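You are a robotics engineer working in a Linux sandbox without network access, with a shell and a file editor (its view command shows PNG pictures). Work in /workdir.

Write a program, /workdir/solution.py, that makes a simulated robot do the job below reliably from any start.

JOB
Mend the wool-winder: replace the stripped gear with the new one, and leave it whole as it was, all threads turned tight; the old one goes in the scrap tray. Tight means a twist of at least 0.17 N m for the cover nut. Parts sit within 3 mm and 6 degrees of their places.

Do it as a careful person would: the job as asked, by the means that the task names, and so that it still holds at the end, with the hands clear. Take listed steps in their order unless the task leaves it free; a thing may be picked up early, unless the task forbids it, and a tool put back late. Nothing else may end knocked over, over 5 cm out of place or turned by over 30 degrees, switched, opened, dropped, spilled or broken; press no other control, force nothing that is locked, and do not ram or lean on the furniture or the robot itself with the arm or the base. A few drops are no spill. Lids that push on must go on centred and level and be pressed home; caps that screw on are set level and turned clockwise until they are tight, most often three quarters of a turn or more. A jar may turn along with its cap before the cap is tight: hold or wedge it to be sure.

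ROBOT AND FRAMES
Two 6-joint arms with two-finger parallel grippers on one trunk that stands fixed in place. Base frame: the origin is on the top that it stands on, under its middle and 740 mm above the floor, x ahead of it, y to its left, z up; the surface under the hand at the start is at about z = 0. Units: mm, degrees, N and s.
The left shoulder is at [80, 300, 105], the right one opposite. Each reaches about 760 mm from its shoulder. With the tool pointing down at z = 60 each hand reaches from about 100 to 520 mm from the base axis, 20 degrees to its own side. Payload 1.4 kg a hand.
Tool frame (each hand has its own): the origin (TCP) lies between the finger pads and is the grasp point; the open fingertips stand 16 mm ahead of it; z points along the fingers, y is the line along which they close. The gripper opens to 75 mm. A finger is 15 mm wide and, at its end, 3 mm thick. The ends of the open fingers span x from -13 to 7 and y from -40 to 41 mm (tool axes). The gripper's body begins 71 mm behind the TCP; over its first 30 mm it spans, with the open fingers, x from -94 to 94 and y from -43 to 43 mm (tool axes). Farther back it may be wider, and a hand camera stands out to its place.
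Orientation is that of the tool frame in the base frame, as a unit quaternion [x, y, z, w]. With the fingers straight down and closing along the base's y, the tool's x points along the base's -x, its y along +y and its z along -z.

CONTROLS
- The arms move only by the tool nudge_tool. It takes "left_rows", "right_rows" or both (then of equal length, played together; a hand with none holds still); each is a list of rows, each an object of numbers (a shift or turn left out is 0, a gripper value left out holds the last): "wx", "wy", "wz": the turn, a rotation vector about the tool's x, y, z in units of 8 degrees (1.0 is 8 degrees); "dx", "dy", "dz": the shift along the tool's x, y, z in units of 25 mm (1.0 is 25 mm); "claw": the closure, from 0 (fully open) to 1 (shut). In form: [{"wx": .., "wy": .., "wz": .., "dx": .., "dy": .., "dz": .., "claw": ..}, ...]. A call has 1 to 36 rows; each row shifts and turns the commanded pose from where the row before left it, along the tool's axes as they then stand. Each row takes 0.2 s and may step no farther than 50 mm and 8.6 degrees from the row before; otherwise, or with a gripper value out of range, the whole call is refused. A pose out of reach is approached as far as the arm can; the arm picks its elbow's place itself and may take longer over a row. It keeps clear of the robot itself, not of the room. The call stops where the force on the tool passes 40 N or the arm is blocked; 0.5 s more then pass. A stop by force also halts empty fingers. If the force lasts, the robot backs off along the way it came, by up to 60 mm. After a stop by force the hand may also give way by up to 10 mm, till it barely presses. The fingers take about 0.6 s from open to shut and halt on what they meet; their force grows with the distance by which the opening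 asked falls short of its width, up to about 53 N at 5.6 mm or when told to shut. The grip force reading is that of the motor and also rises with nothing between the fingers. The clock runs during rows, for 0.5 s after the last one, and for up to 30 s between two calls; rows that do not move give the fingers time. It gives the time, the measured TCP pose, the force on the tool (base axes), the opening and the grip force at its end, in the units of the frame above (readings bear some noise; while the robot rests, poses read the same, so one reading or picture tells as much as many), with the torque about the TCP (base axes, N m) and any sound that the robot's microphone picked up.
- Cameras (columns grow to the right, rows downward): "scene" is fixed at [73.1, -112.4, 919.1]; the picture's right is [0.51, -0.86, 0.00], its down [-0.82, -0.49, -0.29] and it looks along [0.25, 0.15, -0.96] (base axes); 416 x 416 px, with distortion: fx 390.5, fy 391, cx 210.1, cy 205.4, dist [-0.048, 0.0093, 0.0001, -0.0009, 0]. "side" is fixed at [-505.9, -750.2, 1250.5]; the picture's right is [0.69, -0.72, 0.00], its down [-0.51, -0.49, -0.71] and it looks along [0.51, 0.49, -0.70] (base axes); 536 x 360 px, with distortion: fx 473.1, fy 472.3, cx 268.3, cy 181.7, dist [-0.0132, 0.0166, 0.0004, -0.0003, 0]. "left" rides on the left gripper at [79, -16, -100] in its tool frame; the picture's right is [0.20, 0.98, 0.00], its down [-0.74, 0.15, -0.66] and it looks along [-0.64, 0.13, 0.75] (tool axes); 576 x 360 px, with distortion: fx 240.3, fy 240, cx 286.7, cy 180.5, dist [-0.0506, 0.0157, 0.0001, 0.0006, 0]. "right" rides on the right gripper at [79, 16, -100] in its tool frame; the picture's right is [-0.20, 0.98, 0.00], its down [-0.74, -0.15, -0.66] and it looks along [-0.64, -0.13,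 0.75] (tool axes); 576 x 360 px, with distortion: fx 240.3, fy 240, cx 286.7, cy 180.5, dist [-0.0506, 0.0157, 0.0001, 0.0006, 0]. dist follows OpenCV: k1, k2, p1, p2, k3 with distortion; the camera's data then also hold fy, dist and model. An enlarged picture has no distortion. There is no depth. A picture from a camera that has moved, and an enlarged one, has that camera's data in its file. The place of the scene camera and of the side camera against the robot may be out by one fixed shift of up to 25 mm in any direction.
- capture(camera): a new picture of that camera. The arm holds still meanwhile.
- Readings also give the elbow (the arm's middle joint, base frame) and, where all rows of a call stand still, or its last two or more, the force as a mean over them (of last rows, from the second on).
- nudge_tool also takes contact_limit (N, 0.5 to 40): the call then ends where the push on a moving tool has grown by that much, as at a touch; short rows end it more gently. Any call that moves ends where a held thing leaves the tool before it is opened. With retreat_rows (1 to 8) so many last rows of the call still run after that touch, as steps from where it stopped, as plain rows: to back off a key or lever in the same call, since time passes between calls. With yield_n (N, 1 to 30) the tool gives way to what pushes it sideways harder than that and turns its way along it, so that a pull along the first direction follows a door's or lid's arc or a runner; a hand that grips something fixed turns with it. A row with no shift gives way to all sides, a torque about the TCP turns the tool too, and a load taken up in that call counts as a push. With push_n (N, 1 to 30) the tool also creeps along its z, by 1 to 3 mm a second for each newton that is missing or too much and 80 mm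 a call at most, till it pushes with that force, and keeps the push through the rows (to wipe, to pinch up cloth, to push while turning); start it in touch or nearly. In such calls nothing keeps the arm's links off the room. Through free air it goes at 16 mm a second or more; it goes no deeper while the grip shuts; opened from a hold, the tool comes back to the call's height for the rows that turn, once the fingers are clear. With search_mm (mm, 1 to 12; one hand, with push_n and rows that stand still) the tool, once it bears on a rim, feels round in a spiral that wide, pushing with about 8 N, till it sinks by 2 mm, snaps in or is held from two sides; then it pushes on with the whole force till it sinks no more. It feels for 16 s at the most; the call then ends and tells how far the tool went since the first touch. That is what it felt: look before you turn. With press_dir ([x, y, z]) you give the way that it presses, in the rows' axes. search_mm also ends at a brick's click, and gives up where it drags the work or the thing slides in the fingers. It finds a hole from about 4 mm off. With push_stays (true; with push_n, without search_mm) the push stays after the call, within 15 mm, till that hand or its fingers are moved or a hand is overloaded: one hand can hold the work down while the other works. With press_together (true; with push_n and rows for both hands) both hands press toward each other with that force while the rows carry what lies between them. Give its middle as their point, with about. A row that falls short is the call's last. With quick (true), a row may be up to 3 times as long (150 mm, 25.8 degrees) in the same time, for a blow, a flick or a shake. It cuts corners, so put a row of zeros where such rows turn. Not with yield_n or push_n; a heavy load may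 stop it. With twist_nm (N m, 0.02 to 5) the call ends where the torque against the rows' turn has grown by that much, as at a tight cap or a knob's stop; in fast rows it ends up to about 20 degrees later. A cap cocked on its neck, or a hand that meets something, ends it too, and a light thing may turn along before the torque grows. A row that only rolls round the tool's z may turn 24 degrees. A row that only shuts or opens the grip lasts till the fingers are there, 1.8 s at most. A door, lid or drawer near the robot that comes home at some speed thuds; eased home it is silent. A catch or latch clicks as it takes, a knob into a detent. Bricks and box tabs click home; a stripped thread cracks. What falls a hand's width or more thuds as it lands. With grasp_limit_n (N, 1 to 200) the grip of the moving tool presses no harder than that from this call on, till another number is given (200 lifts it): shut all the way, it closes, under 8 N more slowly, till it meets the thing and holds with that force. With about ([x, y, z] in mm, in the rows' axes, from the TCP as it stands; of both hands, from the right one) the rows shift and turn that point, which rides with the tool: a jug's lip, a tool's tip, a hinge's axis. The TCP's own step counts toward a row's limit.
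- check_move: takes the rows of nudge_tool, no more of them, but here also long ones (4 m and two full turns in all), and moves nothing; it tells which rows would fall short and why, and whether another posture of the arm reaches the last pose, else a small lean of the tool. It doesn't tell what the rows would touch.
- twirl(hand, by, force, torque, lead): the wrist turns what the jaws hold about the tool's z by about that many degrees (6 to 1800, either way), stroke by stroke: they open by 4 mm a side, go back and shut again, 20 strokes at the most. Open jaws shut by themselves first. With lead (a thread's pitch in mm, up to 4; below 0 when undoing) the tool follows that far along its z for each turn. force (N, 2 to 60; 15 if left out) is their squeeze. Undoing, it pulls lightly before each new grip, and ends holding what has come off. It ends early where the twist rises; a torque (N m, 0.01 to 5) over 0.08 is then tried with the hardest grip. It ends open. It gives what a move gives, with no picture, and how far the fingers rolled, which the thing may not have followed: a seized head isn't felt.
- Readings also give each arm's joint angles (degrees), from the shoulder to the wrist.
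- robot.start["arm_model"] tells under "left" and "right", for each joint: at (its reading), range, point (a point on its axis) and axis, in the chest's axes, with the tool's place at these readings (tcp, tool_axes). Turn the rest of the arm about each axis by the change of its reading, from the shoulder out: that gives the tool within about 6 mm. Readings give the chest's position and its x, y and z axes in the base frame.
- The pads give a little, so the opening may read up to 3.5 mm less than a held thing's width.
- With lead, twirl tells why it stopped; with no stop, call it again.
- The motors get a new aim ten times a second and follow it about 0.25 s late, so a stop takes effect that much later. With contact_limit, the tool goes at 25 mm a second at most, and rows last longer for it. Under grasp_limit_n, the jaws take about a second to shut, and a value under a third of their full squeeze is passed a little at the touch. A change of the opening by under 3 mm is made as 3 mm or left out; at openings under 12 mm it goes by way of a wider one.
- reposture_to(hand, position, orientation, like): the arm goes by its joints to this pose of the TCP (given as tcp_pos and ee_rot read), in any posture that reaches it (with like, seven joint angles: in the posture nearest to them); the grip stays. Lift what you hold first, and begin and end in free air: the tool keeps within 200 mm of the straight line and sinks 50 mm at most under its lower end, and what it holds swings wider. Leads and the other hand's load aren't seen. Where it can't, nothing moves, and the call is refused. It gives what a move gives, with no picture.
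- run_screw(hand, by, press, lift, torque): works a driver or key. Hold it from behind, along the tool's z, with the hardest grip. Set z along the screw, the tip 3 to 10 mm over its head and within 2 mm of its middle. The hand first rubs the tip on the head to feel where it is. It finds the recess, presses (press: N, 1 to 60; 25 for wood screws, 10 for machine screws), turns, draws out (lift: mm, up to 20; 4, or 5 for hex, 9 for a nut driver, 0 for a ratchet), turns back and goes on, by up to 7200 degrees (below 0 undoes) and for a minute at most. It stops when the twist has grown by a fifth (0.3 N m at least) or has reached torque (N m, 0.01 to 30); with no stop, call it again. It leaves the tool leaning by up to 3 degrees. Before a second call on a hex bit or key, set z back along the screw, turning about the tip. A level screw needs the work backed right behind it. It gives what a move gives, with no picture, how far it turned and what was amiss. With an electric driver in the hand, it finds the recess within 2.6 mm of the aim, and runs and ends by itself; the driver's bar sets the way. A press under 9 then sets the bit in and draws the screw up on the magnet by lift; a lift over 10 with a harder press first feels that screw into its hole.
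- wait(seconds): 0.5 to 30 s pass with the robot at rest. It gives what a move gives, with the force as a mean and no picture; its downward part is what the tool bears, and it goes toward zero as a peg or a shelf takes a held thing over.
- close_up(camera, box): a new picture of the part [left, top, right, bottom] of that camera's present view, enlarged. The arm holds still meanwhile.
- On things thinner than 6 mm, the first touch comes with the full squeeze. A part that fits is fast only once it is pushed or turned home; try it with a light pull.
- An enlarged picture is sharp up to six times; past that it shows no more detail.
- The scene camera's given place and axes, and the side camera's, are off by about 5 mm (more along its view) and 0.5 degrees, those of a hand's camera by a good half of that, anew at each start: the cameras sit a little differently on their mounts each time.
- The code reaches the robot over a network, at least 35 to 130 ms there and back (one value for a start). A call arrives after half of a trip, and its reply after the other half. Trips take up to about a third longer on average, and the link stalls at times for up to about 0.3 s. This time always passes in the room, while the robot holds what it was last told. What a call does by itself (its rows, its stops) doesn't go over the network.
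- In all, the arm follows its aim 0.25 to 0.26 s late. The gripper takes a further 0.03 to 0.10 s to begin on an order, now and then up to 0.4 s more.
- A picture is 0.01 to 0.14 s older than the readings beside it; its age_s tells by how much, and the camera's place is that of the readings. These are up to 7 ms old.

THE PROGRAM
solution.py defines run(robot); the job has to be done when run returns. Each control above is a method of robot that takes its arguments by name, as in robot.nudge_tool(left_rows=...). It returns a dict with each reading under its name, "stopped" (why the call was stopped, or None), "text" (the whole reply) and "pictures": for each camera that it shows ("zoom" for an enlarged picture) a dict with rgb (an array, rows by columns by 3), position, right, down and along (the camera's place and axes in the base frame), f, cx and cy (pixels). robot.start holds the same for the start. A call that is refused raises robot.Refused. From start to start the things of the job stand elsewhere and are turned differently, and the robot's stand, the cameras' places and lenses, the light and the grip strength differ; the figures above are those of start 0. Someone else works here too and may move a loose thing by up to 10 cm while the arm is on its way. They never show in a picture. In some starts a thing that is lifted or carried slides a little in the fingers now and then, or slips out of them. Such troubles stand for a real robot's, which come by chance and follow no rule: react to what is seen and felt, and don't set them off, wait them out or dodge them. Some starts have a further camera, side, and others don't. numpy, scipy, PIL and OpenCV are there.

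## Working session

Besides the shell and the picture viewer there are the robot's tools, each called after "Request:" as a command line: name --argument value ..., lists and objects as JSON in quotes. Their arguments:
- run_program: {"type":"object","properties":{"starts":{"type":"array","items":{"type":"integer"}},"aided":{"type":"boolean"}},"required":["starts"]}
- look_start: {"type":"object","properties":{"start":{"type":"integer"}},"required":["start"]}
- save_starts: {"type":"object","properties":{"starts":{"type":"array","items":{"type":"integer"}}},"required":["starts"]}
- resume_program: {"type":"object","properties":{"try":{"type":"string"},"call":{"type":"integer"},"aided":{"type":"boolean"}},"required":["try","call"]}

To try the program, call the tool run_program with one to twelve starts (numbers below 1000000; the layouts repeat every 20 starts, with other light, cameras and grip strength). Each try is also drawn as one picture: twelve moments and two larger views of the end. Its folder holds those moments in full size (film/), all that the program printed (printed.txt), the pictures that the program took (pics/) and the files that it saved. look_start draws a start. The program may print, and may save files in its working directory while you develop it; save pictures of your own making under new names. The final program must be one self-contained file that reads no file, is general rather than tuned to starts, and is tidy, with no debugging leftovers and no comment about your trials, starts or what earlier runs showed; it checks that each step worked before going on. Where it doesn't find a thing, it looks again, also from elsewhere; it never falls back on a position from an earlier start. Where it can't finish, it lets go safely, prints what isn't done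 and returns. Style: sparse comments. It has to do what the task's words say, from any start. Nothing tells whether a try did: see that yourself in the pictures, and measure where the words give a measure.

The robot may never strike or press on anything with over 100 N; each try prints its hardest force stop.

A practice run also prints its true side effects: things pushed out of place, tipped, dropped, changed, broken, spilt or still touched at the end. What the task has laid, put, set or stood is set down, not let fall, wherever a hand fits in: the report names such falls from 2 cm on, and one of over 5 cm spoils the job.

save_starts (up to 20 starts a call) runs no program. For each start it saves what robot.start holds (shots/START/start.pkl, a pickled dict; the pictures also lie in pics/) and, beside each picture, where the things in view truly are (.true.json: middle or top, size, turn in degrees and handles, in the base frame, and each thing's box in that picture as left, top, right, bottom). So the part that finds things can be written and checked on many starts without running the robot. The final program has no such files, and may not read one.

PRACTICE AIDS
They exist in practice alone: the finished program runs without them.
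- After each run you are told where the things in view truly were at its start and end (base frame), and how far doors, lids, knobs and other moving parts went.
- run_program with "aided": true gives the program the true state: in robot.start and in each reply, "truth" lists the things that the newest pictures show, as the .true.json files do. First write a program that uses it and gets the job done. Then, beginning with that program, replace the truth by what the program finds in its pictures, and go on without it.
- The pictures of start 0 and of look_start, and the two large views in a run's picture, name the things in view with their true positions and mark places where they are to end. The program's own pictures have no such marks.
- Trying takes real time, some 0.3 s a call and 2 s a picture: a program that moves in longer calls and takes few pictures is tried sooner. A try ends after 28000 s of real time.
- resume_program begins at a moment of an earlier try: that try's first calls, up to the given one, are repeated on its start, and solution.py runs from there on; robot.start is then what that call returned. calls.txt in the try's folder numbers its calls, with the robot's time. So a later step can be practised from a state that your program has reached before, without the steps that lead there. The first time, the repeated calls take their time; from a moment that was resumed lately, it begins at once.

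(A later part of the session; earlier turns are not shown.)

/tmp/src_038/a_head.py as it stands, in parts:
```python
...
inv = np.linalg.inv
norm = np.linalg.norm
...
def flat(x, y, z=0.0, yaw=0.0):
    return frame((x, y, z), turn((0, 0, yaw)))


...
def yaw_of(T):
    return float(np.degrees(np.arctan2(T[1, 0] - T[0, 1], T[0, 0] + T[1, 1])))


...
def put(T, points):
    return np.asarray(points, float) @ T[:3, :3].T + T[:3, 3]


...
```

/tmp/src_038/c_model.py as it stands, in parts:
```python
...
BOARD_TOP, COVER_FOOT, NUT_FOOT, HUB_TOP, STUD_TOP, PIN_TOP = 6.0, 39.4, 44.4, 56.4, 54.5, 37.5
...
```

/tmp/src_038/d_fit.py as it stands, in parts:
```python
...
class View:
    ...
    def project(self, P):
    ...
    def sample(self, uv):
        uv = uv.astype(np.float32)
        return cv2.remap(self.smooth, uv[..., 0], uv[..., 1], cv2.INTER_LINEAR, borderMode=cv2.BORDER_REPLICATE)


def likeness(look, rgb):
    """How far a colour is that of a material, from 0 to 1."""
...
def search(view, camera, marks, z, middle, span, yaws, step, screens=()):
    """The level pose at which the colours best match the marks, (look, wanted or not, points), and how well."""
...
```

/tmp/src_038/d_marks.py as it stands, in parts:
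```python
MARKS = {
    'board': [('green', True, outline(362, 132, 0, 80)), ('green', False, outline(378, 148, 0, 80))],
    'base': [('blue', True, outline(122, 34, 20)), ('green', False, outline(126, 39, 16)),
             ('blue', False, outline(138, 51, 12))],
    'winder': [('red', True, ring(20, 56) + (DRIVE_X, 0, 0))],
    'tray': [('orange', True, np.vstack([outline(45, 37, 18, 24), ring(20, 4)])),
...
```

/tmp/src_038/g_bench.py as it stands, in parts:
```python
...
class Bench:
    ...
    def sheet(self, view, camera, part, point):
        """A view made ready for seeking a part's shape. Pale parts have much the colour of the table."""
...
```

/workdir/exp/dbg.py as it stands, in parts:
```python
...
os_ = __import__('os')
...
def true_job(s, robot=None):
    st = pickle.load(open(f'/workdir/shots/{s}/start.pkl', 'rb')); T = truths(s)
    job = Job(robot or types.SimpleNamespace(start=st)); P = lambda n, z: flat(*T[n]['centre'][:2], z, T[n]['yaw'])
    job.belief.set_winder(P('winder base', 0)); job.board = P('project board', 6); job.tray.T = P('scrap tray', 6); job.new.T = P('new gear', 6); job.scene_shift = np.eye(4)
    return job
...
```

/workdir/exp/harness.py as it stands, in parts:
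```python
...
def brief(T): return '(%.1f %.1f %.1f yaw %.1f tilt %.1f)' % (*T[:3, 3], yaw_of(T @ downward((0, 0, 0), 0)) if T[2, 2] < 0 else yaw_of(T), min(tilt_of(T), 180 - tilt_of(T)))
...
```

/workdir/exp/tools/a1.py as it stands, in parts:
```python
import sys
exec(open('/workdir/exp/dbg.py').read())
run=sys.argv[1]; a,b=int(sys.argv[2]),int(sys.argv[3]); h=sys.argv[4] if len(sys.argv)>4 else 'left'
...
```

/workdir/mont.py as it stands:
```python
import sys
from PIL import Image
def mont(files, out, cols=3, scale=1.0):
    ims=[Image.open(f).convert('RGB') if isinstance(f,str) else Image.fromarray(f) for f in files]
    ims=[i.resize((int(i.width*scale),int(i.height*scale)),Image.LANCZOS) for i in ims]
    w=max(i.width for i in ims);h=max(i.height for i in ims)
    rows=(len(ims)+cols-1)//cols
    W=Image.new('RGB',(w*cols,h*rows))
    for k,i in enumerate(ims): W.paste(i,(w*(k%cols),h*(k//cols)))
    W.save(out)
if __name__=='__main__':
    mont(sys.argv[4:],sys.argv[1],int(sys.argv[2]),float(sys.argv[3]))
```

```bash
cd /workdir; cat src/d_fit.py src/d_marks.py; cat exp/dbg.py | head -70
```

```text
# ---------------------------------------------------------------- pictures

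class View:
    def __init__(self, picture):
        self.rgb = np.asarray(picture['rgb'])
        self.f, self.cx, self.cy = picture['f'], picture['cx'], picture['cy']
        self.fy = picture.get('fy', self.f)
        self.dist = np.array(picture.get('dist', np.zeros(5)), float)
        axes = np.c_[picture['right'], picture['down'], picture['along']]
        self.T = frame(picture['position'], Rotation.from_matrix(axes).as_matrix())
        self.size = np.array(self.rgb.shape[1::-1])
        self.smooth = cv2.GaussianBlur(self.rgb.astype(np.float32), (0, 0), 0.7)

    def project(self, P):
        z = np.maximum(P[..., 2], 1.0)
        x, y = P[..., 0] / z, P[..., 1] / z
        k1, k2, p1, p2, k3 = self.dist
        r = np.minimum(x * x + y * y, 4.0)
        g = 1 + r * (k1 + r * (k2 + r * k3))
        return np.stack([self.cx + self.f * (x * g + 2 * p1 * x * y + p2 * (r + 2 * x * x)),
                         self.cy + self.fy * (y * g + p1 * (r + 2 * y * y) + 2 * p2 * x * y)], -1)

    def rays(self, uv):
        K = np.array([[self.f, 0, self.cx], [0, self.fy, self.cy], [0, 0, 1]])
        xy = cv2.undistortPoints(np.array(uv, float).reshape(-1, 1, 2), K, self.dist)[:, 0]
        return np.c_[xy, np.ones(len(xy))]

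    def inside(self, uv, margin=0):
        return ((uv >= margin) & (uv <= self.size - 1 - margin)).all(-1)

    def sample(self, uv):
        uv = uv.astype(np.float32)
        return cv2.remap(self.smooth, uv[..., 0], uv[..., 1], cv2.INTER_LINEAR, borderMode=cv2.BORDER_REPLICATE)


def likeness(look, rgb):
    """How far a colour is that of a material, from 0 to 1."""
    r, g, b = (rgb[..., i] + 8.0 for i in range(3))
    if look == 'blue':
        return ramp(b / g, 1.0, 1.2) * ramp(b / r, 1.15, 1.45)
    if look == 'green':
        return ramp(g / r, 1.05, 1.2) * ramp(g / b, 1.03, 1.15)
    if look == 'red':
        return ramp(r / g, 1.5, 2.2) * ramp((r + 2 * b) / g, 3.1, 3.6)
    if look == 'orange':
        return ramp(r / g, 1.3, 1.55) * ramp(g / b, 1.15, 1.4) * ramp(r, 80, 120)
    if look == 'yellow':
        return ramp(g / b, 1.5, 2.0) * ramp(r / g, 1.0, 1.15) * ramp(r / g, 1.9, 1.6)
    if look == 'cream':
        return ramp(r / b, 1.03, 1.15) * ramp(r / g, 0.85, 0.97) * ramp(r / g, 1.4, 1.25) * ramp(g, 50, 90)
    if look == 'wood':
        return ramp(r / b, 1.25, 1.5) * ramp(r / g, 1.05, 1.15) * ramp(r / g, 1.9, 1.6)
    if look == 'white':
        return ramp(r / g, 0.8, 0.93) * ramp(r / b, 1.6, 1.35) * ramp(r / b, 0.75, 0.9) * ramp(g, 70, 120)
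    brightest = np.maximum(np.maximum(r, g), b)
    if look == 'metal':
        return ramp(brightest / np.minimum(np.minimum(r, g), b), 1.6, 1.25)
    high, low = {'dark': (190, 140), 'black': (120, 60)}[look]
    return ramp(brightest, high, low) * (1 - likeness('green', rgb) * ramp(g, 40, 70))


def visible_edges(view, T, solids, screens, spacing=5.0):
    """Edge points that the view shows. solids: (solid, pose in the body); screens: (solid, pose in the camera)."""
    pixel = norm(put(T, np.mean([put(S, s.points).mean(0) for s, S in solids], 0))) / view.f
    everything = [(s, T @ S) for s, S in solids] + list(screens)
    found = [np.zeros((0, 12))]
    for k, (solid, S) in enumerate(solids):
        if solid.look is None:
            continue
        rows = solid.edges(inv(T @ S)[:3, 3], spacing * pixel)
        P = put(T @ S, rows[:, :3])
        keep = view.inside(view.project(P), 4) & (P[:, 2] > 20)
        rows, P = rows[keep], P[keep]
        for j, (other, O) in enumerate(everything):
            back = inv(O)
            if j == k and len(solid.pieces) == 1:
                continue
            if j < len(solids):
                margin, near = (-0.15, 0.0) if j == k else (0.2 + pixel, 2.0 + 3 * pixel)
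            else:
                margin, near = 1.0 + 2 * pixel, 0.0
            keep = ~hidden(other, back[:3, 3], put(back, P - near * unit(P)), margin)
            rows, P = rows[keep], P[keep]
        found.append(np.c_[put(S, rows[:, :3]), rows[:, 3:6] @ S[:3, :3].T, rows[:, 6:9] @ S[:3, :3].T,
                           rows[:, 9:], np.full(len(rows), k)])
    return np.vstack(found)


class Probe:
    """The edges that a picture shows near those of a model: up to three candidates for each model point."""

    def __init__(self, view, T, rows, looks, reach):
        self.view, self.rows = view, rows
        P = put(T, rows[:, :3])
        self.uv = view.project(P)
        along = unit(view.project(P + 0.1 * rows[:, 3:6] @ T[:3, :3].T) - self.uv)
        self.normal = np.c_[along[:, 1], -along[:, 0]]
        outward = view.project(P + 0.1 * rows[:, 6:9] @ T[:3, :3].T) - self.uv
        self.normal *= np.where((self.normal * outward).sum(1) < 0, -1, 1)[:, None]
        self.pixel = P[:, 2] / view.f
        half = int(np.clip(reach / np.median(self.pixel), 3, 60)) + 3
        steps = np.arange(-2 * half, 2 * half + 1) / 2
        line = self.uv[:, None] + steps[:, None] * self.normal[:, None]
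        colour = sum(view.sample(line + shift * along[:, None]) for shift in (-1.5, 0, 1.5)) / 3
        slope = norm(colour[:, 2:] - colour[:, :-2], axis=2)[:, 3:-3]
        inner, outer = colour[:, :-8], colour[:, 8:]
        contrast = slope / (0.25 * (inner + outer).mean(2) + 25)
        fitting = np.zeros_like(slope)
        for look in set(looks):
            mine = looks == look
            a, b = likeness(look, inner[mine]), likeness(look, outer[mine])
            fitting[mine] = np.where(rows[mine, 9:10] > 0, a * (1 - 0.8 * b), 0.3 * a * b)
        score = ramp(contrast, 0.03, 0.2) * (0.05 + fitting) * view.inside(line[:, 4:-4], 2)
        before, here, after = slope[:, :-2], slope[:, 1:-1], slope[:, 2:]
        score = np.where((here > before) & (here >= after), score[:, 1:-1], 0)
        offset = steps[5:-5] + 0.25 * np.clip((before - after) / np.minimum(before - 2 * here + after, -1e-6), -1, 1)
        best = np.argsort(-score, axis=1)[:, :3]
        self.score, self.offset = np.take_along_axis(score, best, 1), np.take_along_axis(offset, best, 1)

    def shift(self, T):
        return ((self.view.project(put(T, self.rows[:, :3])) - self.uv) * self.normal).sum(1)

    def weigh(self, T, spread):
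        """Each point's distance from its likeliest edges, the trust in them and its spread, all in pixels."""
        sigma = np.maximum(np.hypot(spread, 0.5 * (self.rows[:, 9] == 0.5)) / self.pixel, 0.6)
        gaps = self.offset - self.shift(T)[:, None]
        weights = self.score * np.exp(-0.5 * (gaps / sigma[:, None]) ** 2)
        total = weights.sum(1)
        return (weights * gaps).sum(1) / (total + 1e-9), total / (total + 0.1), sigma


class Fit:
    """The pose, in the camera's frame, at which a body's edges meet those in the views.

    The guess is trusted by sigma (mm, degrees), in the body's axes and about the given centre.
    """

    def __init__(self, views, solids, guess, sigma, screens=(), centre=(0, 0, 0), reaches=(8, 3, 1.2)):
        looks = np.array([str(s.look) for s, _ in solids])
        pivot, prior = frame(centre), np.diag(1 / np.array(sigma, float) ** 2)
        self.x, self.T, self.info, self.probes = np.zeros(6), guess, prior, []

        def pose(x):
            return guess @ pivot @ twist(x) @ inv(pivot)

        for reach in reaches:
            self.probes = []
            for view in views:
                rows = visible_edges(view, self.T, solids, screens)
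                if len(rows) > 3:
                    self.probes.append(Probe(view, self.T, rows, looks[rows[:, 11].astype(int)], reach))
            for spread in reach * np.geomspace(0.6, 0.17, 7):
                self.info, pull = prior.copy(), -prior @ self.x
                nudged = [pose(self.x + 0.01 * e) for e in np.eye(6)]
                for probe in self.probes:
                    gap, trust, sigma_px = probe.weigh(self.T, spread)
                    J = (np.array([probe.shift(T) for T in nudged]).T - probe.shift(self.T)[:, None]) / 0.01
                    weighted = J.T * (0.3 * trust / sigma_px ** 2)
                    self.info += weighted @ J
                    pull += weighted @ gap
                self.x += np.linalg.solve(self.info, pull)
                self.T = pose(self.x)
        self.trust = np.concatenate([[]] + [p.weigh(self.T, 0.3)[1] for p in self.probes])
        rows = np.vstack([np.zeros((0, 12))] + [p.rows for p in self.probes])
        self.outline, self.solid = rows[:, 9] > 0, rows[:, 11]
        self.count = int(self.outline.sum())
        self.match = min(self.match_of(self.outline), self.match_of(np.abs(rows[:, 3]) < 0.99))

    def match_of(self, chosen):
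        chosen = chosen & self.outline
        return float(self.trust[chosen].sum() / (chosen.sum() + 3))


def outline(half_x, half_y, z, count=40):
    a = np.linspace(0, 2 * np.pi, count, endpoint=False)
    round_ = np.c_[np.cos(a), np.sin(a)]
    return np.c_[round_ / np.abs(round_).max(1)[:, None] * (half_x, half_y), np.full(count, z)]


def ring(radius, z, count=12):
    a = np.linspace(0, 2 * np.pi, count, endpoint=False)
    return np.c_[radius * np.cos(a), radius * np.sin(a), np.full(count, z)]


def colour_map(view, look, screens):
    """Where the view shows a material; what may be a known thing instead is left in doubt."""
    found = likeness(look, view.smooth)
    for solid, T in screens:
        P = put(T, solid.points)
        if solid.look in (None, look) and P[:, 2].min() > 5:
            cv2.fillConvexPoly(found, cv2.convexHull(np.int32(np.clip(view.project(P), -9999, 9999))), 0.3)
    return found


def search(view, camera, marks, z, middle, span, yaws, step, screens=()):
    """The level pose at which the colours best match the marks, (look, wanted or not, points), and how well."""
    back, maps = inv(camera), {look: colour_map(view, look, screens) for look, _, _ in marks}

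    def best(middle, span, yaws, step):
        x, y = (np.arange(-(s // step), s // step + 1) * step + m for m, s in zip(middle, span))
        spots = np.c_[np.repeat(x, len(y)), np.tile(y, len(x)), np.full(len(x) * len(y), z)]
        scores = np.ones((len(yaws), len(spots)))
        for score, yaw in zip(scores, yaws):
            for look, wanted, points in marks:
                uv = view.project(put(back, spots)[:, None] + points @ (back[:3, :3] @ turn((0, 0, yaw))).T)
                u, v = np.moveaxis(np.clip(np.round(uv), 0, view.size - 1).astype(int), 2, 0)
                score *= np.where(view.inside(uv), np.abs(maps[look][v, u] - (not wanted)), 0.4).mean(1)
        i, j = np.unravel_index(scores.argmax(), scores.shape)
        near = (scores >= 0.97 * scores[i, j]) & (norm(spots - spots[j], axis=1) < 3 * step)
        near &= np.abs(np.array(yaws) - yaws[i])[:, None] < 20
        return spots[np.nonzero(near)[1]].mean(0), np.array(yaws)[np.nonzero(near)[0]].mean(), scores[i, j]

    spot, yaw, _ = best(middle, span, yaws, step)
    fine = yaw + np.linspace(-1, 1, 9) * (yaws[1] - yaws[0]) if len(yaws) > 1 else yaws
    spot, yaw, score = best(spot[:2], (1.5 * step, 1.5 * step), fine, step / 3)
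    return flat(*spot, yaw), float(score)


MARKS = {
    'board': [('green', True, outline(362, 132, 0, 80)), ('green', False, outline(378, 148, 0, 80))],
    'base': [('blue', True, outline(122, 34, 20)), ('green', False, outline(126, 39, 16)),
             ('blue', False, outline(138, 51, 12))],
    'winder': [('red', True, ring(20, 56) + (DRIVE_X, 0, 0))],
    'tray': [('orange', True, np.vstack([outline(45, 37, 18, 24), ring(20, 4)])),
             ('orange', False, outline(58, 50, 18, 24))],
    'new gear': [('white', True, np.vstack([ring(12, 8), ring(8, 8)])), ('white', False, ring(25, 5)),
                 ('green', True, ring(27, 0))],
}


import pickle, glob, sys, time
from PIL import Image
for f in sorted(glob.glob('/workdir/src/[a-z]_*.py')): exec(compile(open(f).read(), f, 'exec'))
np.set_printoptions(precision=2, suppress=True, linewidth=170)
def show(fit, k=0, scale=2.0, crop=True):
    p = fit.probes[k]; v = p.view
    im = cv2.resize(v.rgb, None, fx=scale, fy=scale, interpolation=cv2.INTER_CUBIC)
    uv = (v.project(put(fit.T, p.rows[:, :3])) + .5) * scale - .5
    t = p.weigh(fit.T, 0.3)[1]
    for q, w in zip(uv, t):
        cv2.circle(im, tuple(np.int32(q * 16)), 16, (255, 255, 0) if w > .5 else (255, 0, 255), -1, cv2.LINE_AA, 4)
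    if crop:
        lo = np.maximum(uv.min(0) - 25, 0).astype(int); hi = (uv.max(0) + 25).astype(int)
        im = im[lo[1]:hi[1], lo[0]:hi[0]]
    return im
def wire(im, v, T, solid, scale, col=(0, 255, 255)):
    uv = (v.project(put(T, solid.points)) + .5) * scale - .5
    cv2.polylines(im, [cv2.convexHull(np.int32(uv * 16))], True, col, 1, cv2.LINE_AA, 4)
def sheet(ims, out='/workdir/pics/m.png', width=1900):
    x = y = h = 0; pos = []
    for im in ims:
        if x + im.shape[1] > width and x: x = 0; y += h; h = 0
        pos.append((x, y)); x += im.shape[1] + 2; h = max(h, im.shape[0] + 2)
    W = Image.new('RGB', (max(p[0] + im.shape[1] for p, im in zip(pos, ims)), y + h))
    for p, im in zip(pos, ims): W.paste(Image.fromarray(np.ascontiguousarray(im)), p)
    W.save(out)
def shots(run, h='left'):
    """groups of pictures at one hand pose: (index, reading, [views], truth)"""
    L = pickle.load(open(f'/workdir/runs/{run}/log.pkl', 'rb')); out = []; last = None; fresh = True
    for i, l in enumerate(L):
        r = l['rep']
        if h + '_tcp_pos' in r: last = r; fresh = True
        if l['kw'].get('camera') == h:
            if fresh: out.append((i, last, [], r.get('truth'))); fresh = False
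            out[-1][2].append(View(list(r['pictures'].values())[0]))
    return out
def tool_of(r, h='left'): return frame(r[h + '_tcp_pos'], Rotation.from_quat(r[h + '_ee_rot']).as_matrix())
OFFLINE = True
os_ = __import__('os')
exec(compile(open('/workdir/exp/harness.py').read(), 'harness', 'exec'))
def load_log(run):
    L = []
    with open(f'/workdir/runs/{run}/log.pkl', 'rb') as f:
        while True:
            try: L.append(pickle.load(f))
            except EOFError: break
    files = sorted(glob.glob(f'/workdir/runs/{run}/pics/*.png'), key=lambda f: int(f.split('/')[-1].split('_')[0]))
    todo = [l for l in L[1:] if l['rep']['pictures']]
    later = [f for f in files if not f.split('/')[-1].startswith('000_')]
    if not 0 <= len(later) - len(todo) <= 1: print('pictures', len(later), 'calls', len(todo))
    for l, f in zip(todo, later[-len(todo):] if len(later) > len(todo) else later): l['file'] = f
    return L
def with_rgb(run, l):
    for c, p in l['rep'].get('pictures', {}).items():
        if 'rgb' not in p: p['rgb'] = np.array(Image.open(l.get('file') or '/workdir/runs/%s/pics/000_%s.png' % (run, c)).convert('RGB'))
    return l['rep']
class Replay:
    """gives the logged replies in order"""
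    Refused = RuntimeError
    def __init__(s, run, n=0):
        s.run, s.L, s.n, s.t = run, {l['n']: l for l in load_log(run)}, n, 0
        s.start = with_rgb(run, s.L[0]) if 0 in s.L else None
    def __getattr__(s, name):
        def call(**kw):
            s.n += 1; l = s.L[s.n]; assert l['name'] == name, (s.n, l['name'], name)
            s.last = with_rgb(s.run, l); return s.last
        return call
def replay(run, n): return restore(run, n, Replay(run, n))
class Clumsy(Job): pass
import json
```

```bash
cd /workdir; P=runs/039_start216/pics; python3 mont.py pics/m.png 3 1.0 $P/006_scene.png $P/010_scene.png $P/000_side.png $P/000_left.png $P/000_right.png $P/023_left.png
```

```text
(no output)
```

View /workdir/pics/m.png

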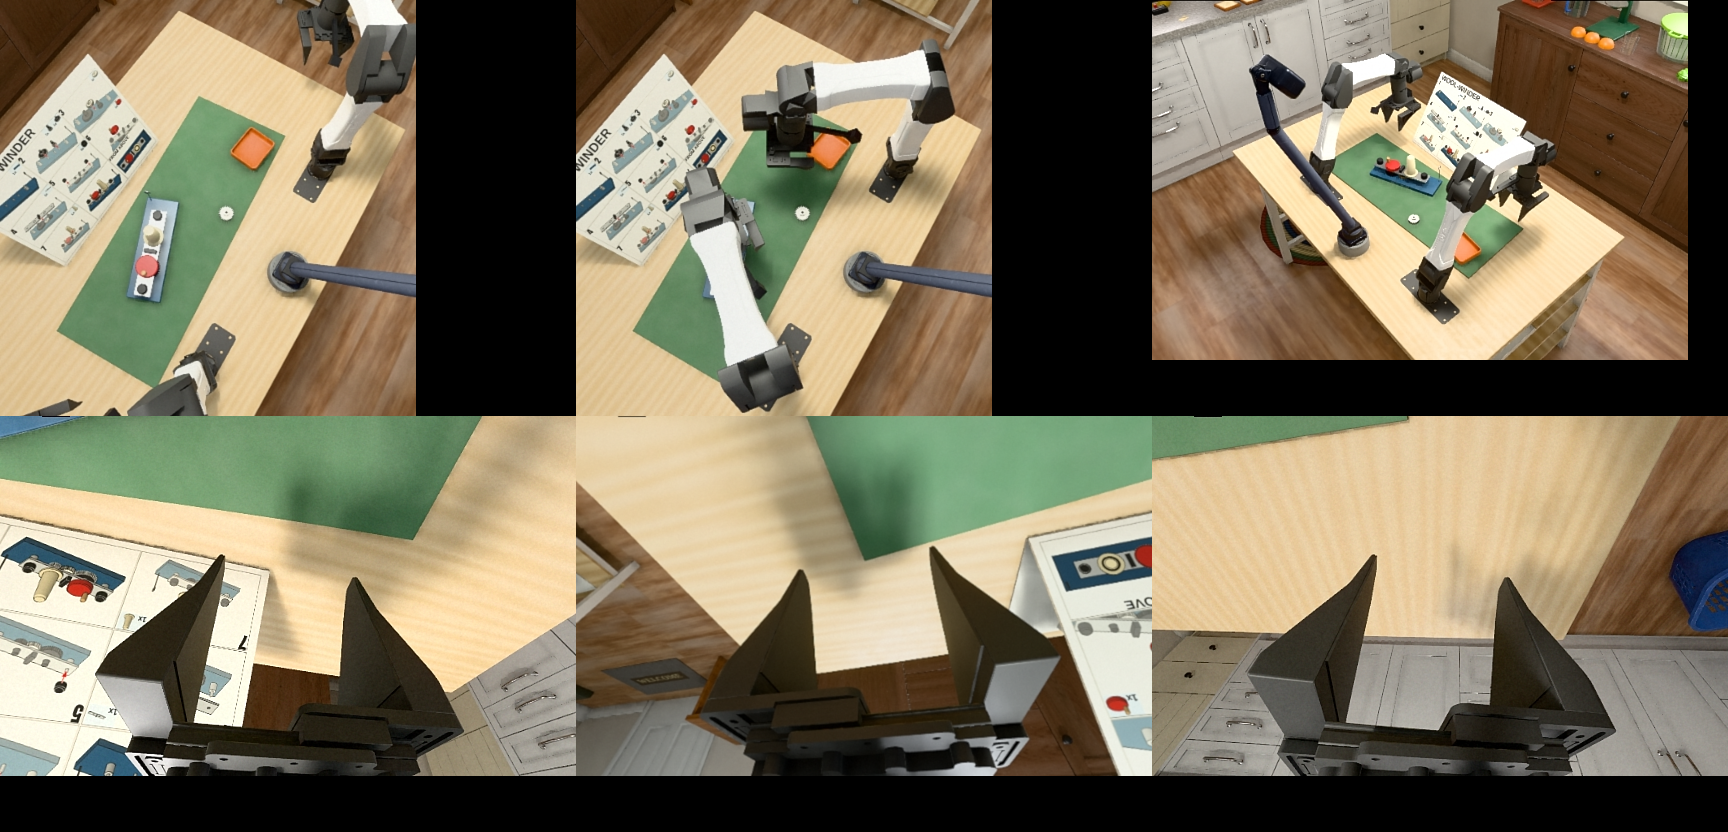

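```bash
cd /workdir; cat > /tmp/s216.py <<'EOF'
exec(open('/workdir/exp/dbg.py').read())
def pic(path):
    d = json.load(open(path[:-4] + '.json')); d['rgb'] = np.array(Image.open(path).convert('RGB')); return View(d)
v = pic('/workdir/runs/039_start216/pics/006_scene.png')
W = flat(320, 130, 0, -67)
for look, wanted, pts in MARKS['base'] + MARKS['winder']:
    c = v.sample(v.project(put(inv(v.T) @ W, pts))[None])[0]
    print(look, wanted, likeness(look, c).mean().round(2), np.median(c, 0))
print(v.rgb[262:272:3, 142:152:3].reshape(-1,3).tolist())
board, s = search(v, v.T, MARKS['board'], BOARD_TOP, (300, 0), (100, 200), range(-102, -77, 4), 8); print(brief(board), s)
for m in (MARKS['base'] + MARKS['winder'], MARKS['base']):
    T, s = search(v, v.T, m, 0, board[:2, 3], (190, 400), range(-180, 180, 10), 12); print(brief(T), s)
EOF
python3 /tmp/s216.py; ls shots; ls shots/0 shots/0/pics; du -sh shots/0; df -h /workdir | tail -1; head -c 900 shots/0/pics/000_scene.true.json
```

```text
blue True 0.07 [171.09 186.8  195.27]
green False 0.02 [120.43 138.43 150.26]
blue False 0.0 [ 92.89 125.63  95.12]
red True 0.28 [229.87 126.37 120.33]
[[232, 129, 123], [232, 130, 124], [231, 132, 125], [234, 134, 128], [231, 127, 119], [230, 127, 121], [233, 131, 124], [230, 129, 122], [226, 122, 114], [231, 128, 120], [231, 129, 122], [232, 129, 124], [239, 177, 141], [223, 154, 125], [228, 125, 117], [231, 127, 121]]
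(299.2 46.5 6.0 yaw -85.0 tilt 0.0) 0.9963405728340149
(104.8 455.7 0.0 yaw -105.5 tilt 0.0) 0.04004000238060953
(391.2 90.5 0.0 yaw -10.0 tilt 0.0) 0.13069781048268236
0
1
10
11
12
13
14
15
16
17
18
19
2
3
4
5
6
7
8
9
shots/0:
pics
start.pkl

shots/0/pics:
000_left.json
000_left.png
000_left.true.json
000_right.json
000_right.png
000_right.true.json
000_scene.json
000_scene.png
000_scene.true.json
000_side.json
000_side.png
000_side.true.json
3.4M	shots/0
/dev/vda        252G   23G   59G  28% /
{"time_s": 0.0, "things": [{"name": "winder base", "centre": [337.0, 159.0, 52.0], "size": [260.0, 85.0, 91.0], "yaw": -67.0, "tilt": 0, "foot_top_z": [6.0, 97.0], "box": [115, 146, 224, 193]}, {"name": "gear cover", "centre": [331.0, 173.0, 48.0], "size": [214.0, 40.0, 19.0], "yaw": -67.0, "tilt": 0, "foot_top_z": [39.0, 58.0], "box": [118, 150, 208, 177]}, {"name": "drive gear", "centre": [317.0, 207.0, 38.0], "size": [53.0, 53.0, 36.0], "yaw": -67.0, "tilt": 0, "foot_top_z": [20.0, 56.0], "box": [138, 169, 157, 176]}, {"name": "new gear", "centre": [222.0, -159.0, 15.0], "size": [35.0, 35.0, 18.0], "yaw": -103.0, "tilt": 0, "foot_top_z": [6.0, 24.0], "box": [252, 267, 269, 285]}, {"name": "cover nut", "centre": [296.0, 257.0, 53.0], "size": [25.0, 25.0, 18.0], "yaw": -67.0, "tilt": 0, "foot_top_z": [44.0, 62.0], "box": [119, 151, 131, 163]}, {"name": "cover nut", "centre": [367.0, 89.
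```

```bash
cd /workdir; cat > /tmp/scenes.py <<'EOF'
exec(open('/workdir/exp/dbg.py').read())
import re
def pic(path):
    d = json.load(open(path[:-4] + '.json')); d['rgb'] = np.array(Image.open(path).convert('RGB')); return View(d)
def truth(start):
    out = {}
    for f in glob.glob('/workdir/shots/%d/pics/*.true.json' % (start % 20)):
        for t in json.load(open(f))['things']:
            if 'centre' in t and t['centre'][2] > 0: out[t['name']] = t
    return out
def run_scenes():
    seen = {}
    for d in sorted(glob.glob('/workdir/runs/*_start*')):
        m = re.search(r'(\d+)_start(\d+)$', d)
        f = d + '/pics/006_scene.png'
        if m and os_.path.exists(f): seen[int(m[2])] = f
    return seen
def true_pose(t, z): return flat(*t['centre'][:2], z, t['yaw'])
EOF
cat > /tmp/sv1.py <<'EOF'
exec(open('/tmp/scenes.py').read())
rows = []
for s, f in sorted(run_scenes().items()):
    v, t = pic(f), truth(s)
    board, sb = search(v, v.T, MARKS['board'], BOARD_TOP, (300, 0), (100, 200), range(-102, -77, 4), 8)
    r = [s, sb]
    for m, z, yaws, step, name in ((MARKS['base'] + MARKS['winder'], 0, range(-180, 180, 10), 12, 'winder base'), (MARKS['tray'], 6, range(-180, 0, 12), 10, 'scrap tray'), (MARKS['new gear'], 6, [0], 5, 'new gear')):
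        T, sc = search(v, v.T, m, z, board[:2, 3], (190, 400), yaws, step)
        r += [sc, norm(T[:2, 3] - t[name]['centre'][:2])]
    rows.append(r)
rows = np.array(rows); print(len(rows))
for c, n in ((1, 'board'), (2, 'winder'), (4, 'tray'), (6, 'gear')):
    print(n, [(int(r[0]), round(r[c], 2), int(r[c + 1]) if c > 1 else 0) for r in rows[np.argsort(rows[:, c])[:10]].tolist()], 'median', np.median(rows[:, c]).round(2), 'errs', np.sort(rows[:, c + 1])[-4:])
EOF
time python3 /tmp/sv1.py; grep -c . runs/039_start214/calls.txt; ls runs/039_start214/pics | grep -E "scene|right" | grep png | tr '\n' ' '; ls runs/039_start222/pics | grep -E "scene" | grep png | tr '\n' ' '
```

```text
76
board [(118, 0.68, 0), (218, 0.72, 0), (215, 0.75, 0), (210, 0.76, 0), (70, 0.8, 0), (67, 0.81, 0), (119, 0.81, 0), (65, 0.82, 0), (79, 0.82, 0), (90, 0.84, 0)] median 0.96 errs [0.8  0.8  0.82 0.82]
winder [(216, 0.04, 390), (222, 0.13, 99), (114, 0.16, 10), (77, 0.16, 13), (86, 0.16, 5), (159, 0.17, 16), (146, 0.21, 5), (72, 0.23, 22), (65, 0.23, 11), (123, 0.25, 13)] median 0.62 errs [ 23.57  25.81  99.93 390.33]
tray [(214, 0.15, 16), (146, 0.39, 3), (200, 0.64, 18), (80, 0.7, 2), (122, 0.73, 9), (215, 0.73, 35), (114, 0.78, 5), (79, 0.8, 7), (81, 0.81, 11), (113, 0.83, 12)] median 0.95 errs [24.29 24.84 27.04 35.63]
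gear [(77, 0.36, 23), (87, 0.38, 7), (217, 0.39, 13), (67, 0.45, 35), (207, 0.46, 19), (117, 0.5, 12), (215, 0.72, 35), (64, 0.79, 7), (55, 0.9, 20), (118, 0.94, 1)] median 1.0 errs [25.89 27.11 35.43 35.89]
1043
000_right.png 000_scene.png 006_scene.png 013_right.png 036_right.png 042_right.png 060_right.png 065_right.png 133_right.png 138_right.png 487_right.png 491_right.png 502_right.png 522_right.png 525_right.png 538_right.png 558_right.png 561_right.png 573_right.png 583_right.png 000_scene.png 006_scene.png 033_scene.png 
real	1m12.929s
user	1m11.616s
sys	0m0.625s
```

Request:
save_starts --starts '[1000,1001,1002,1003,1004,1005,1006,1007,1008,1009,1010,1011,1012,1013,1014,1015,1016,1017,1018,1019]'

```text
shots/1000: start.pkl, pics/000_scene.true.json, pics/000_right.true.json, pics/000_left.true.json, pics/000_side.true.json
shots/1001: start.pkl, pics/000_scene.true.json, pics/000_right.true.json, pics/000_left.true.json, pics/000_side.true.json
shots/1002: start.pkl, pics/000_scene.true.json, pics/000_right.true.json, pics/000_left.true.json, pics/000_side.true.json
shots/1003: start.pkl, pics/000_scene.true.json, pics/000_right.true.json, pics/000_left.true.json, pics/000_side.true.json
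shots/1004: start.pkl, pics/000_scene.true.json, pics/000_right.true.json, pics/000_left.true.json, pics/000_side.true.json
shots/1005: start.pkl, pics/000_scene.true.json, pics/000_right.true.json, pics/000_left.true.json, pics/000_side.true.json
shots/1006: start.pkl, pics/000_scene.true.json, pics/000_right.true.json, pics/000_left.true.json, pics/000_side.true.json
shots/1007: start.pkl, pics/000_scene.true.json, pics/000_right.true.json, pics/000_left.true.json, pics/000_side.true.json
shots/1008: start.pkl, pics/000_scene.true.json, pics/000_right.true.json, pics/000_left.true.json, pics/000_side.true.json
shots/1009: start.pkl, pics/000_scene.true.json, pics/000_right.true.json, pics/000_left.true.json, pics/000_side.true.json
shots/1010: start.pkl, pics/000_scene.true.json, pics/000_right.true.json, pics/000_left.true.json, pics/000_side.true.json
shots/1011: start.pkl, pics/000_scene.true.json, pics/000_right.true.json, pics/000_left.true.json, pics/000_side.true.json
shots/1012: start.pkl, pics/000_scene.true.json, pics/000_right.true.json, pics/000_left.true.json, pics/000_side.true.json
shots/1013: start.pkl, pics/000_scene.true.json, pics/000_right.true.json, pics/000_left.true.json, pics/000_side.true.json
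shots/1014: start.pkl, pics/000_scene.true.json, pics/000_right.true.json, pics/000_left.true.json, pics/000_side.true.json
shots/1015: start.pkl, pics/000_scene.true.json, pics/000_right.true.json, pics/000_left.true.json, pics/000_side.true.json
shots/1016: start.pkl, pics/000_scene.true.json, pics/000_right.true.json, pics/000_left.true.json, pics/000_side.true.json
shots/1017: start.pkl, pics/000_scene.true.json, pics/000_right.true.json, pics/000_left.true.json, pics/000_side.true.json
shots/1018: start.pkl, pics/000_scene.true.json, pics/000_right.true.json, pics/000_left.true.json, pics/000_side.true.json
shots/1019: start.pkl, pics/000_scene.true.json, pics/000_right.true.json, pics/000_left.true.json, pics/000_side.true.json
```

```bash
cd /workdir; cat > /tmp/sv2.py <<'EOF'
exec(open('/tmp/scenes.py').read())
S = run_scenes(); ims = []
for s in (222, 114, 77, 86, 159, 146, 214, 87, 217, 67, 207, 200):
    v, t = pic(S[s]), truth(s)
    B = true_pose(t['project board'], 10)
    g = np.stack(np.meshgrid(np.arange(-390, 390, 1.6), np.arange(-160, 160, 1.6)), -1)
    uv = v.project(put(inv(v.T) @ B, np.concatenate([g, np.zeros(g.shape[:2] + (1,))], -1).reshape(-1, 3))).reshape(g.shape).astype(np.float32)
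    im = cv2.remap(v.rgb, uv[..., 0], uv[..., 1], cv2.INTER_CUBIC); cv2.putText(im, str(s), (2, 14), 0, .5, (0, 0, 0), 1); ims.append(im)
sheet(ims, width=1500)
EOF
python3 /tmp/sv2.py
```

```text
(no output)
```

View /workdir/pics/m.png

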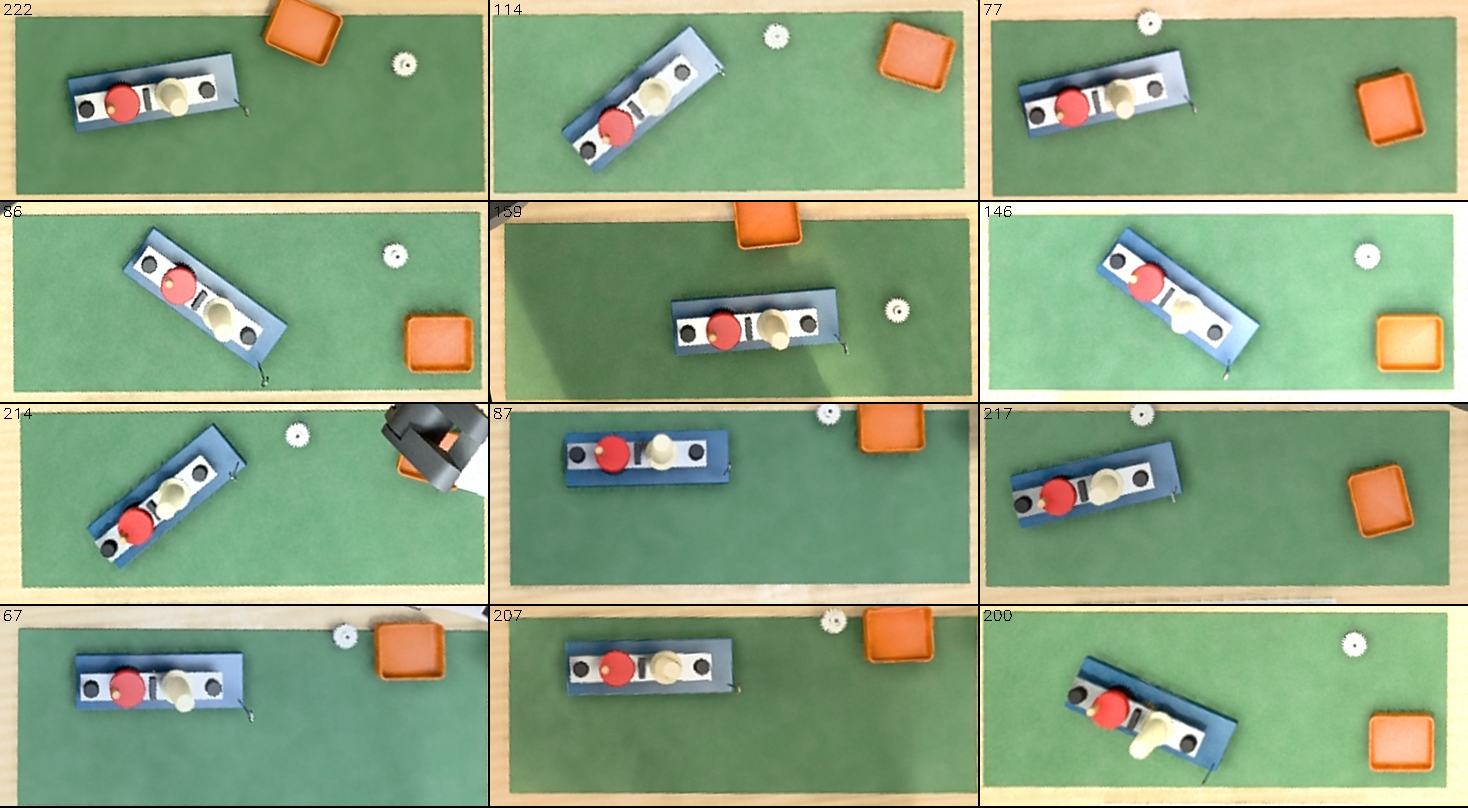

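Request:
save_starts --starts '[1020,1021,1022,1023,1024,1025,1026,1027,1028,1029,1030,1031,1032,1033,1034,1035,1036,1037,1038,1039]'

```text
shots/1020: start.pkl, pics/000_scene.true.json, pics/000_right.true.json, pics/000_left.true.json, pics/000_side.true.json
shots/1021: start.pkl, pics/000_scene.true.json, pics/000_right.true.json, pics/000_left.true.json, pics/000_side.true.json
shots/1022: start.pkl, pics/000_scene.true.json, pics/000_right.true.json, pics/000_left.true.json, pics/000_side.true.json
shots/1023: start.pkl, pics/000_scene.true.json, pics/000_right.true.json, pics/000_left.true.json, pics/000_side.true.json
shots/1024: start.pkl, pics/000_scene.true.json, pics/000_right.true.json, pics/000_left.true.json, pics/000_side.true.json
shots/1025: start.pkl, pics/000_scene.true.json, pics/000_right.true.json, pics/000_left.true.json, pics/000_side.true.json
shots/1026: start.pkl, pics/000_scene.true.json, pics/000_right.true.json, pics/000_left.true.json, pics/000_side.true.json
shots/1027: start.pkl, pics/000_scene.true.json, pics/000_right.true.json, pics/000_left.true.json, pics/000_side.true.json
shots/1028: start.pkl, pics/000_scene.true.json, pics/000_right.true.json, pics/000_left.true.json, pics/000_side.true.json
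shots/1029: start.pkl, pics/000_scene.true.json, pics/000_right.true.json, pics/000_left.true.json, pics/000_side.true.json
shots/1030: start.pkl, pics/000_scene.true.json, pics/000_right.true.json, pics/000_left.true.json, pics/000_side.true.json
shots/1031: start.pkl, pics/000_scene.true.json, pics/000_right.true.json, pics/000_left.true.json, pics/000_side.true.json
shots/1032: start.pkl, pics/000_scene.true.json, pics/000_right.true.json, pics/000_left.true.json, pics/000_side.true.json
shots/1033: start.pkl, pics/000_scene.true.json, pics/000_right.true.json, pics/000_left.true.json, pics/000_side.true.json
shots/1034: start.pkl, pics/000_scene.true.json, pics/000_right.true.json, pics/000_left.true.json, pics/000_side.true.json
shots/1035: start.pkl, pics/000_scene.true.json, pics/000_right.true.json, pics/000_left.true.json, pics/000_side.true.json
shots/1036: start.pkl, pics/000_scene.true.json, pics/000_right.true.json, pics/000_left.true.json, pics/000_side.true.json
shots/1037: start.pkl, pics/000_scene.true.json, pics/000_right.true.json, pics/000_left.true.json, pics/000_side.true.json
shots/1038: start.pkl, pics/000_scene.true.json, pics/000_right.true.json, pics/000_left.true.json, pics/000_side.true.json
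shots/1039: start.pkl, pics/000_scene.true.json, pics/000_right.true.json, pics/000_left.true.json, pics/000_side.true.json
```

Request:
save_starts --starts '[1040,1041,1042,1043,1044,1045,1046,1047,1048,1049,1050,1051,1052,1053,1054,1055,1056,1057,1058,1059]'

```text
shots/1040: start.pkl, pics/000_scene.true.json, pics/000_right.true.json, pics/000_left.true.json, pics/000_side.true.json
shots/1041: start.pkl, pics/000_scene.true.json, pics/000_right.true.json, pics/000_left.true.json, pics/000_side.true.json
shots/1042: start.pkl, pics/000_scene.true.json, pics/000_right.true.json, pics/000_left.true.json, pics/000_side.true.json
shots/1043: start.pkl, pics/000_scene.true.json, pics/000_right.true.json, pics/000_left.true.json, pics/000_side.true.json
shots/1044: start.pkl, pics/000_scene.true.json, pics/000_right.true.json, pics/000_left.true.json, pics/000_side.true.json
shots/1045: start.pkl, pics/000_scene.true.json, pics/000_right.true.json, pics/000_left.true.json, pics/000_side.true.json
shots/1046: start.pkl, pics/000_scene.true.json, pics/000_right.true.json, pics/000_left.true.json, pics/000_side.true.json
shots/1047: start.pkl, pics/000_scene.true.json, pics/000_right.true.json, pics/000_left.true.json, pics/000_side.true.json
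shots/1048: start.pkl, pics/000_scene.true.json, pics/000_right.true.json, pics/000_left.true.json, pics/000_side.true.json
shots/1049: start.pkl, pics/000_scene.true.json, pics/000_right.true.json, pics/000_left.true.json, pics/000_side.true.json
shots/1050: start.pkl, pics/000_scene.true.json, pics/000_right.true.json, pics/000_left.true.json, pics/000_side.true.json
shots/1051: start.pkl, pics/000_scene.true.json, pics/000_right.true.json, pics/000_left.true.json, pics/000_side.true.json
shots/1052: start.pkl, pics/000_scene.true.json, pics/000_right.true.json, pics/000_left.true.json, pics/000_side.true.json
shots/1053: start.pkl, pics/000_scene.true.json, pics/000_right.true.json, pics/000_left.true.json, pics/000_side.true.json
shots/1054: start.pkl, pics/000_scene.true.json, pics/000_right.true.json, pics/000_left.true.json, pics/000_side.true.json
shots/1055: start.pkl, pics/000_scene.true.json, pics/000_right.true.json, pics/000_left.true.json, pics/000_side.true.json
shots/1056: start.pkl, pics/000_scene.true.json, pics/000_right.true.json, pics/000_left.true.json, pics/000_side.true.json
shots/1057: start.pkl, pics/000_scene.true.json, pics/000_right.true.json, pics/000_left.true.json, pics/000_side.true.json
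shots/1058: start.pkl, pics/000_scene.true.json, pics/000_right.true.json, pics/000_left.true.json, pics/000_side.true.json
shots/1059: start.pkl, pics/000_scene.true.json, pics/000_right.true.json, pics/000_left.true.json, pics/000_side.true.json
```

Request:
save_starts --starts '[1060,1061,1062,1063,1064,1065,1066,1067,1068,1069,1070,1071,1072,1073,1074,1075,1076,1077,1078,1079]'

```text
shots/1060: start.pkl, pics/000_scene.true.json, pics/000_right.true.json, pics/000_left.true.json, pics/000_side.true.json
shots/1061: start.pkl, pics/000_scene.true.json, pics/000_right.true.json, pics/000_left.true.json, pics/000_side.true.json
shots/1062: start.pkl, pics/000_scene.true.json, pics/000_right.true.json, pics/000_left.true.json, pics/000_side.true.json
shots/1063: start.pkl, pics/000_scene.true.json, pics/000_right.true.json, pics/000_left.true.json, pics/000_side.true.json
shots/1064: start.pkl, pics/000_scene.true.json, pics/000_right.true.json, pics/000_left.true.json, pics/000_side.true.json
shots/1065: start.pkl, pics/000_scene.true.json, pics/000_right.true.json, pics/000_left.true.json, pics/000_side.true.json
shots/1066: start.pkl, pics/000_scene.true.json, pics/000_right.true.json, pics/000_left.true.json, pics/000_side.true.json
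shots/1067: start.pkl, pics/000_scene.true.json, pics/000_right.true.json, pics/000_left.true.json, pics/000_side.true.json
shots/1068: start.pkl, pics/000_scene.true.json, pics/000_right.true.json, pics/000_left.true.json, pics/000_side.true.json
shots/1069: start.pkl, pics/000_scene.true.json, pics/000_right.true.json, pics/000_left.true.json, pics/000_side.true.json
shots/1070: start.pkl, pics/000_scene.true.json, pics/000_right.true.json, pics/000_left.true.json, pics/000_side.true.json
shots/1071: start.pkl, pics/000_scene.true.json, pics/000_right.true.json, pics/000_left.true.json, pics/000_side.true.json
shots/1072: start.pkl, pics/000_scene.true.json, pics/000_right.true.json, pics/000_left.true.json, pics/000_side.true.json
shots/1073: start.pkl, pics/000_scene.true.json, pics/000_right.true.json, pics/000_left.true.json, pics/000_side.true.json
shots/1074: start.pkl, pics/000_scene.true.json, pics/000_right.true.json, pics/000_left.true.json, pics/000_side.true.json
shots/1075: start.pkl, pics/000_scene.true.json, pics/000_right.true.json, pics/000_left.true.json, pics/000_side.true.json
shots/1076: start.pkl, pics/000_scene.true.json, pics/000_right.true.json, pics/000_left.true.json, pics/000_side.true.json
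shots/1077: start.pkl, pics/000_scene.true.json, pics/000_right.true.json, pics/000_left.true.json, pics/000_side.true.json
shots/1078: start.pkl, pics/000_scene.true.json, pics/000_right.true.json, pics/000_left.true.json, pics/000_side.true.json
shots/1079: start.pkl, pics/000_scene.true.json, pics/000_right.true.json, pics/000_left.true.json, pics/000_side.true.json
```

Request:
save_starts --starts '[1080,1081,1082,1083,1084,1085,1086,1087,1088,1089,1090,1091,1092,1093,1094,1095,1096,1097,1098,1099]'

```text
shots/1080: start.pkl, pics/000_scene.true.json, pics/000_right.true.json, pics/000_left.true.json, pics/000_side.true.json
shots/1081: start.pkl, pics/000_scene.true.json, pics/000_right.true.json, pics/000_left.true.json, pics/000_side.true.json
shots/1082: start.pkl, pics/000_scene.true.json, pics/000_right.true.json, pics/000_left.true.json, pics/000_side.true.json
shots/1083: start.pkl, pics/000_scene.true.json, pics/000_right.true.json, pics/000_left.true.json, pics/000_side.true.json
shots/1084: start.pkl, pics/000_scene.true.json, pics/000_right.true.json, pics/000_left.true.json, pics/000_side.true.json
shots/1085: start.pkl, pics/000_scene.true.json, pics/000_right.true.json, pics/000_left.true.json, pics/000_side.true.json
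shots/1086: start.pkl, pics/000_scene.true.json, pics/000_right.true.json, pics/000_left.true.json, pics/000_side.true.json
shots/1087: start.pkl, pics/000_scene.true.json, pics/000_right.true.json, pics/000_left.true.json, pics/000_side.true.json
shots/1088: start.pkl, pics/000_scene.true.json, pics/000_right.true.json, pics/000_left.true.json, pics/000_side.true.json
shots/1089: start.pkl, pics/000_scene.true.json, pics/000_right.true.json, pics/000_left.true.json, pics/000_side.true.json
shots/1090: start.pkl, pics/000_scene.true.json, pics/000_right.true.json, pics/000_left.true.json, pics/000_side.true.json
shots/1091: start.pkl, pics/000_scene.true.json, pics/000_right.true.json, pics/000_left.true.json, pics/000_side.true.json
shots/1092: start.pkl, pics/000_scene.true.json, pics/000_right.true.json, pics/000_left.true.json, pics/000_side.true.json
shots/1093: start.pkl, pics/000_scene.true.json, pics/000_right.true.json, pics/000_left.true.json, pics/000_side.true.json
shots/1094: start.pkl, pics/000_scene.true.json, pics/000_right.true.json, pics/000_left.true.json, pics/000_side.true.json
shots/1095: start.pkl, pics/000_scene.true.json, pics/000_right.true.json, pics/000_left.true.json, pics/000_side.true.json
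shots/1096: start.pkl, pics/000_scene.true.json, pics/000_right.true.json, pics/000_left.true.json, pics/000_side.true.json
shots/1097: start.pkl, pics/000_scene.true.json, pics/000_right.true.json, pics/000_left.true.json, pics/000_side.true.json
shots/1098: start.pkl, pics/000_scene.true.json, pics/000_right.true.json, pics/000_left.true.json, pics/000_side.true.json
shots/1099: start.pkl, pics/000_scene.true.json, pics/000_right.true.json, pics/000_left.true.json, pics/000_side.true.json
```

```bash
cd /workdir; grep -n "MARKS\[" src/*.py exp/mock.py | cut -c1-160; cat > /tmp/t214.py <<'EOF'
exec(open('/tmp/scenes.py').read())
P = '/workdir/runs/039_start214/pics/'
v = pic(P + '006_scene.png')
T, s = search(v, v.T, MARKS['tray'], 6, (298, -92), (190, 400), range(-180, 0, 12), 10); print(brief(T), s)
ims = []
for n in (487, 502, 522, 538, 558, 573):
    v = pic(P + '%d_right.png' % n); ims.append(v.rgb[::2, ::2])
    T, s = search(v, v.T, MARKS['tray'], 6, T[:2, 3], (120, 120), yaw_of(T) + np.arange(-30, 31, 10), 8); print(n, brief(T), s)
sheet(ims, width=900)
EOF
python3 /tmp/t214.py
```

```text
src/g_bench.py:133:                found, _ = search(views[0], arm.camera(), MARKS['base'], 0, winder[:2, 3], (span, span),
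src/h_seeking.py:31:                self.belief.set_winder(self.survey(MARKS['base'], 0, yaws, 12))
src/i_job.py:14:        self.board, score = search(*scene, MARKS['board'], BOARD_TOP, (300, 0), (100, 200), range(-102, -77, 4), 8)
src/i_job.py:18:        surveyed = self.survey(MARKS['base'] + MARKS['winder'], 0, range(-180, 180, 10), 12, scene)
src/i_job.py:19:        self.tray.T = self.survey(MARKS['tray'], BOARD_TOP, range(-180, 0, 12), 10, scene)
src/i_job.py:20:        self.new.T = self.survey(MARKS['new gear'], BOARD_TOP, [0], 5, scene)
src/i_job.py:145:        T, score = search(view, arm.camera(), MARKS['tray'], BOARD_TOP, tray.T[:2, 3], (120, 120),
src/i_job.py:157:        self.tray.T = self.survey(MARKS['tray'], BOARD_TOP, range(-180, 0, 12), 10)
(262.4 -357.6 6.0 yaw -124.0 tilt 0.0) 0.15836864709854126
487 (215.2 -384.5 6.0 yaw -155.5 tilt 0.0) 0.6665203608381631
502 (216.1 -370.3 6.0 yaw -133.0 tilt 0.0) 0.592155659071409
522 (221.5 -372.9 6.0 yaw -93.0 tilt 0.0) 0.7440289966596758
538 (221.5 -375.6 6.0 yaw -68.0 tilt 0.0) 0.8127368688583374
558 (220.1 -374.5 6.0 yaw -69.2 tilt 0.0) 0.9973347783088684
573 (223.1 -375.9 6.0 yaw -70.0 tilt 0.0) 0.7902626991271973
```

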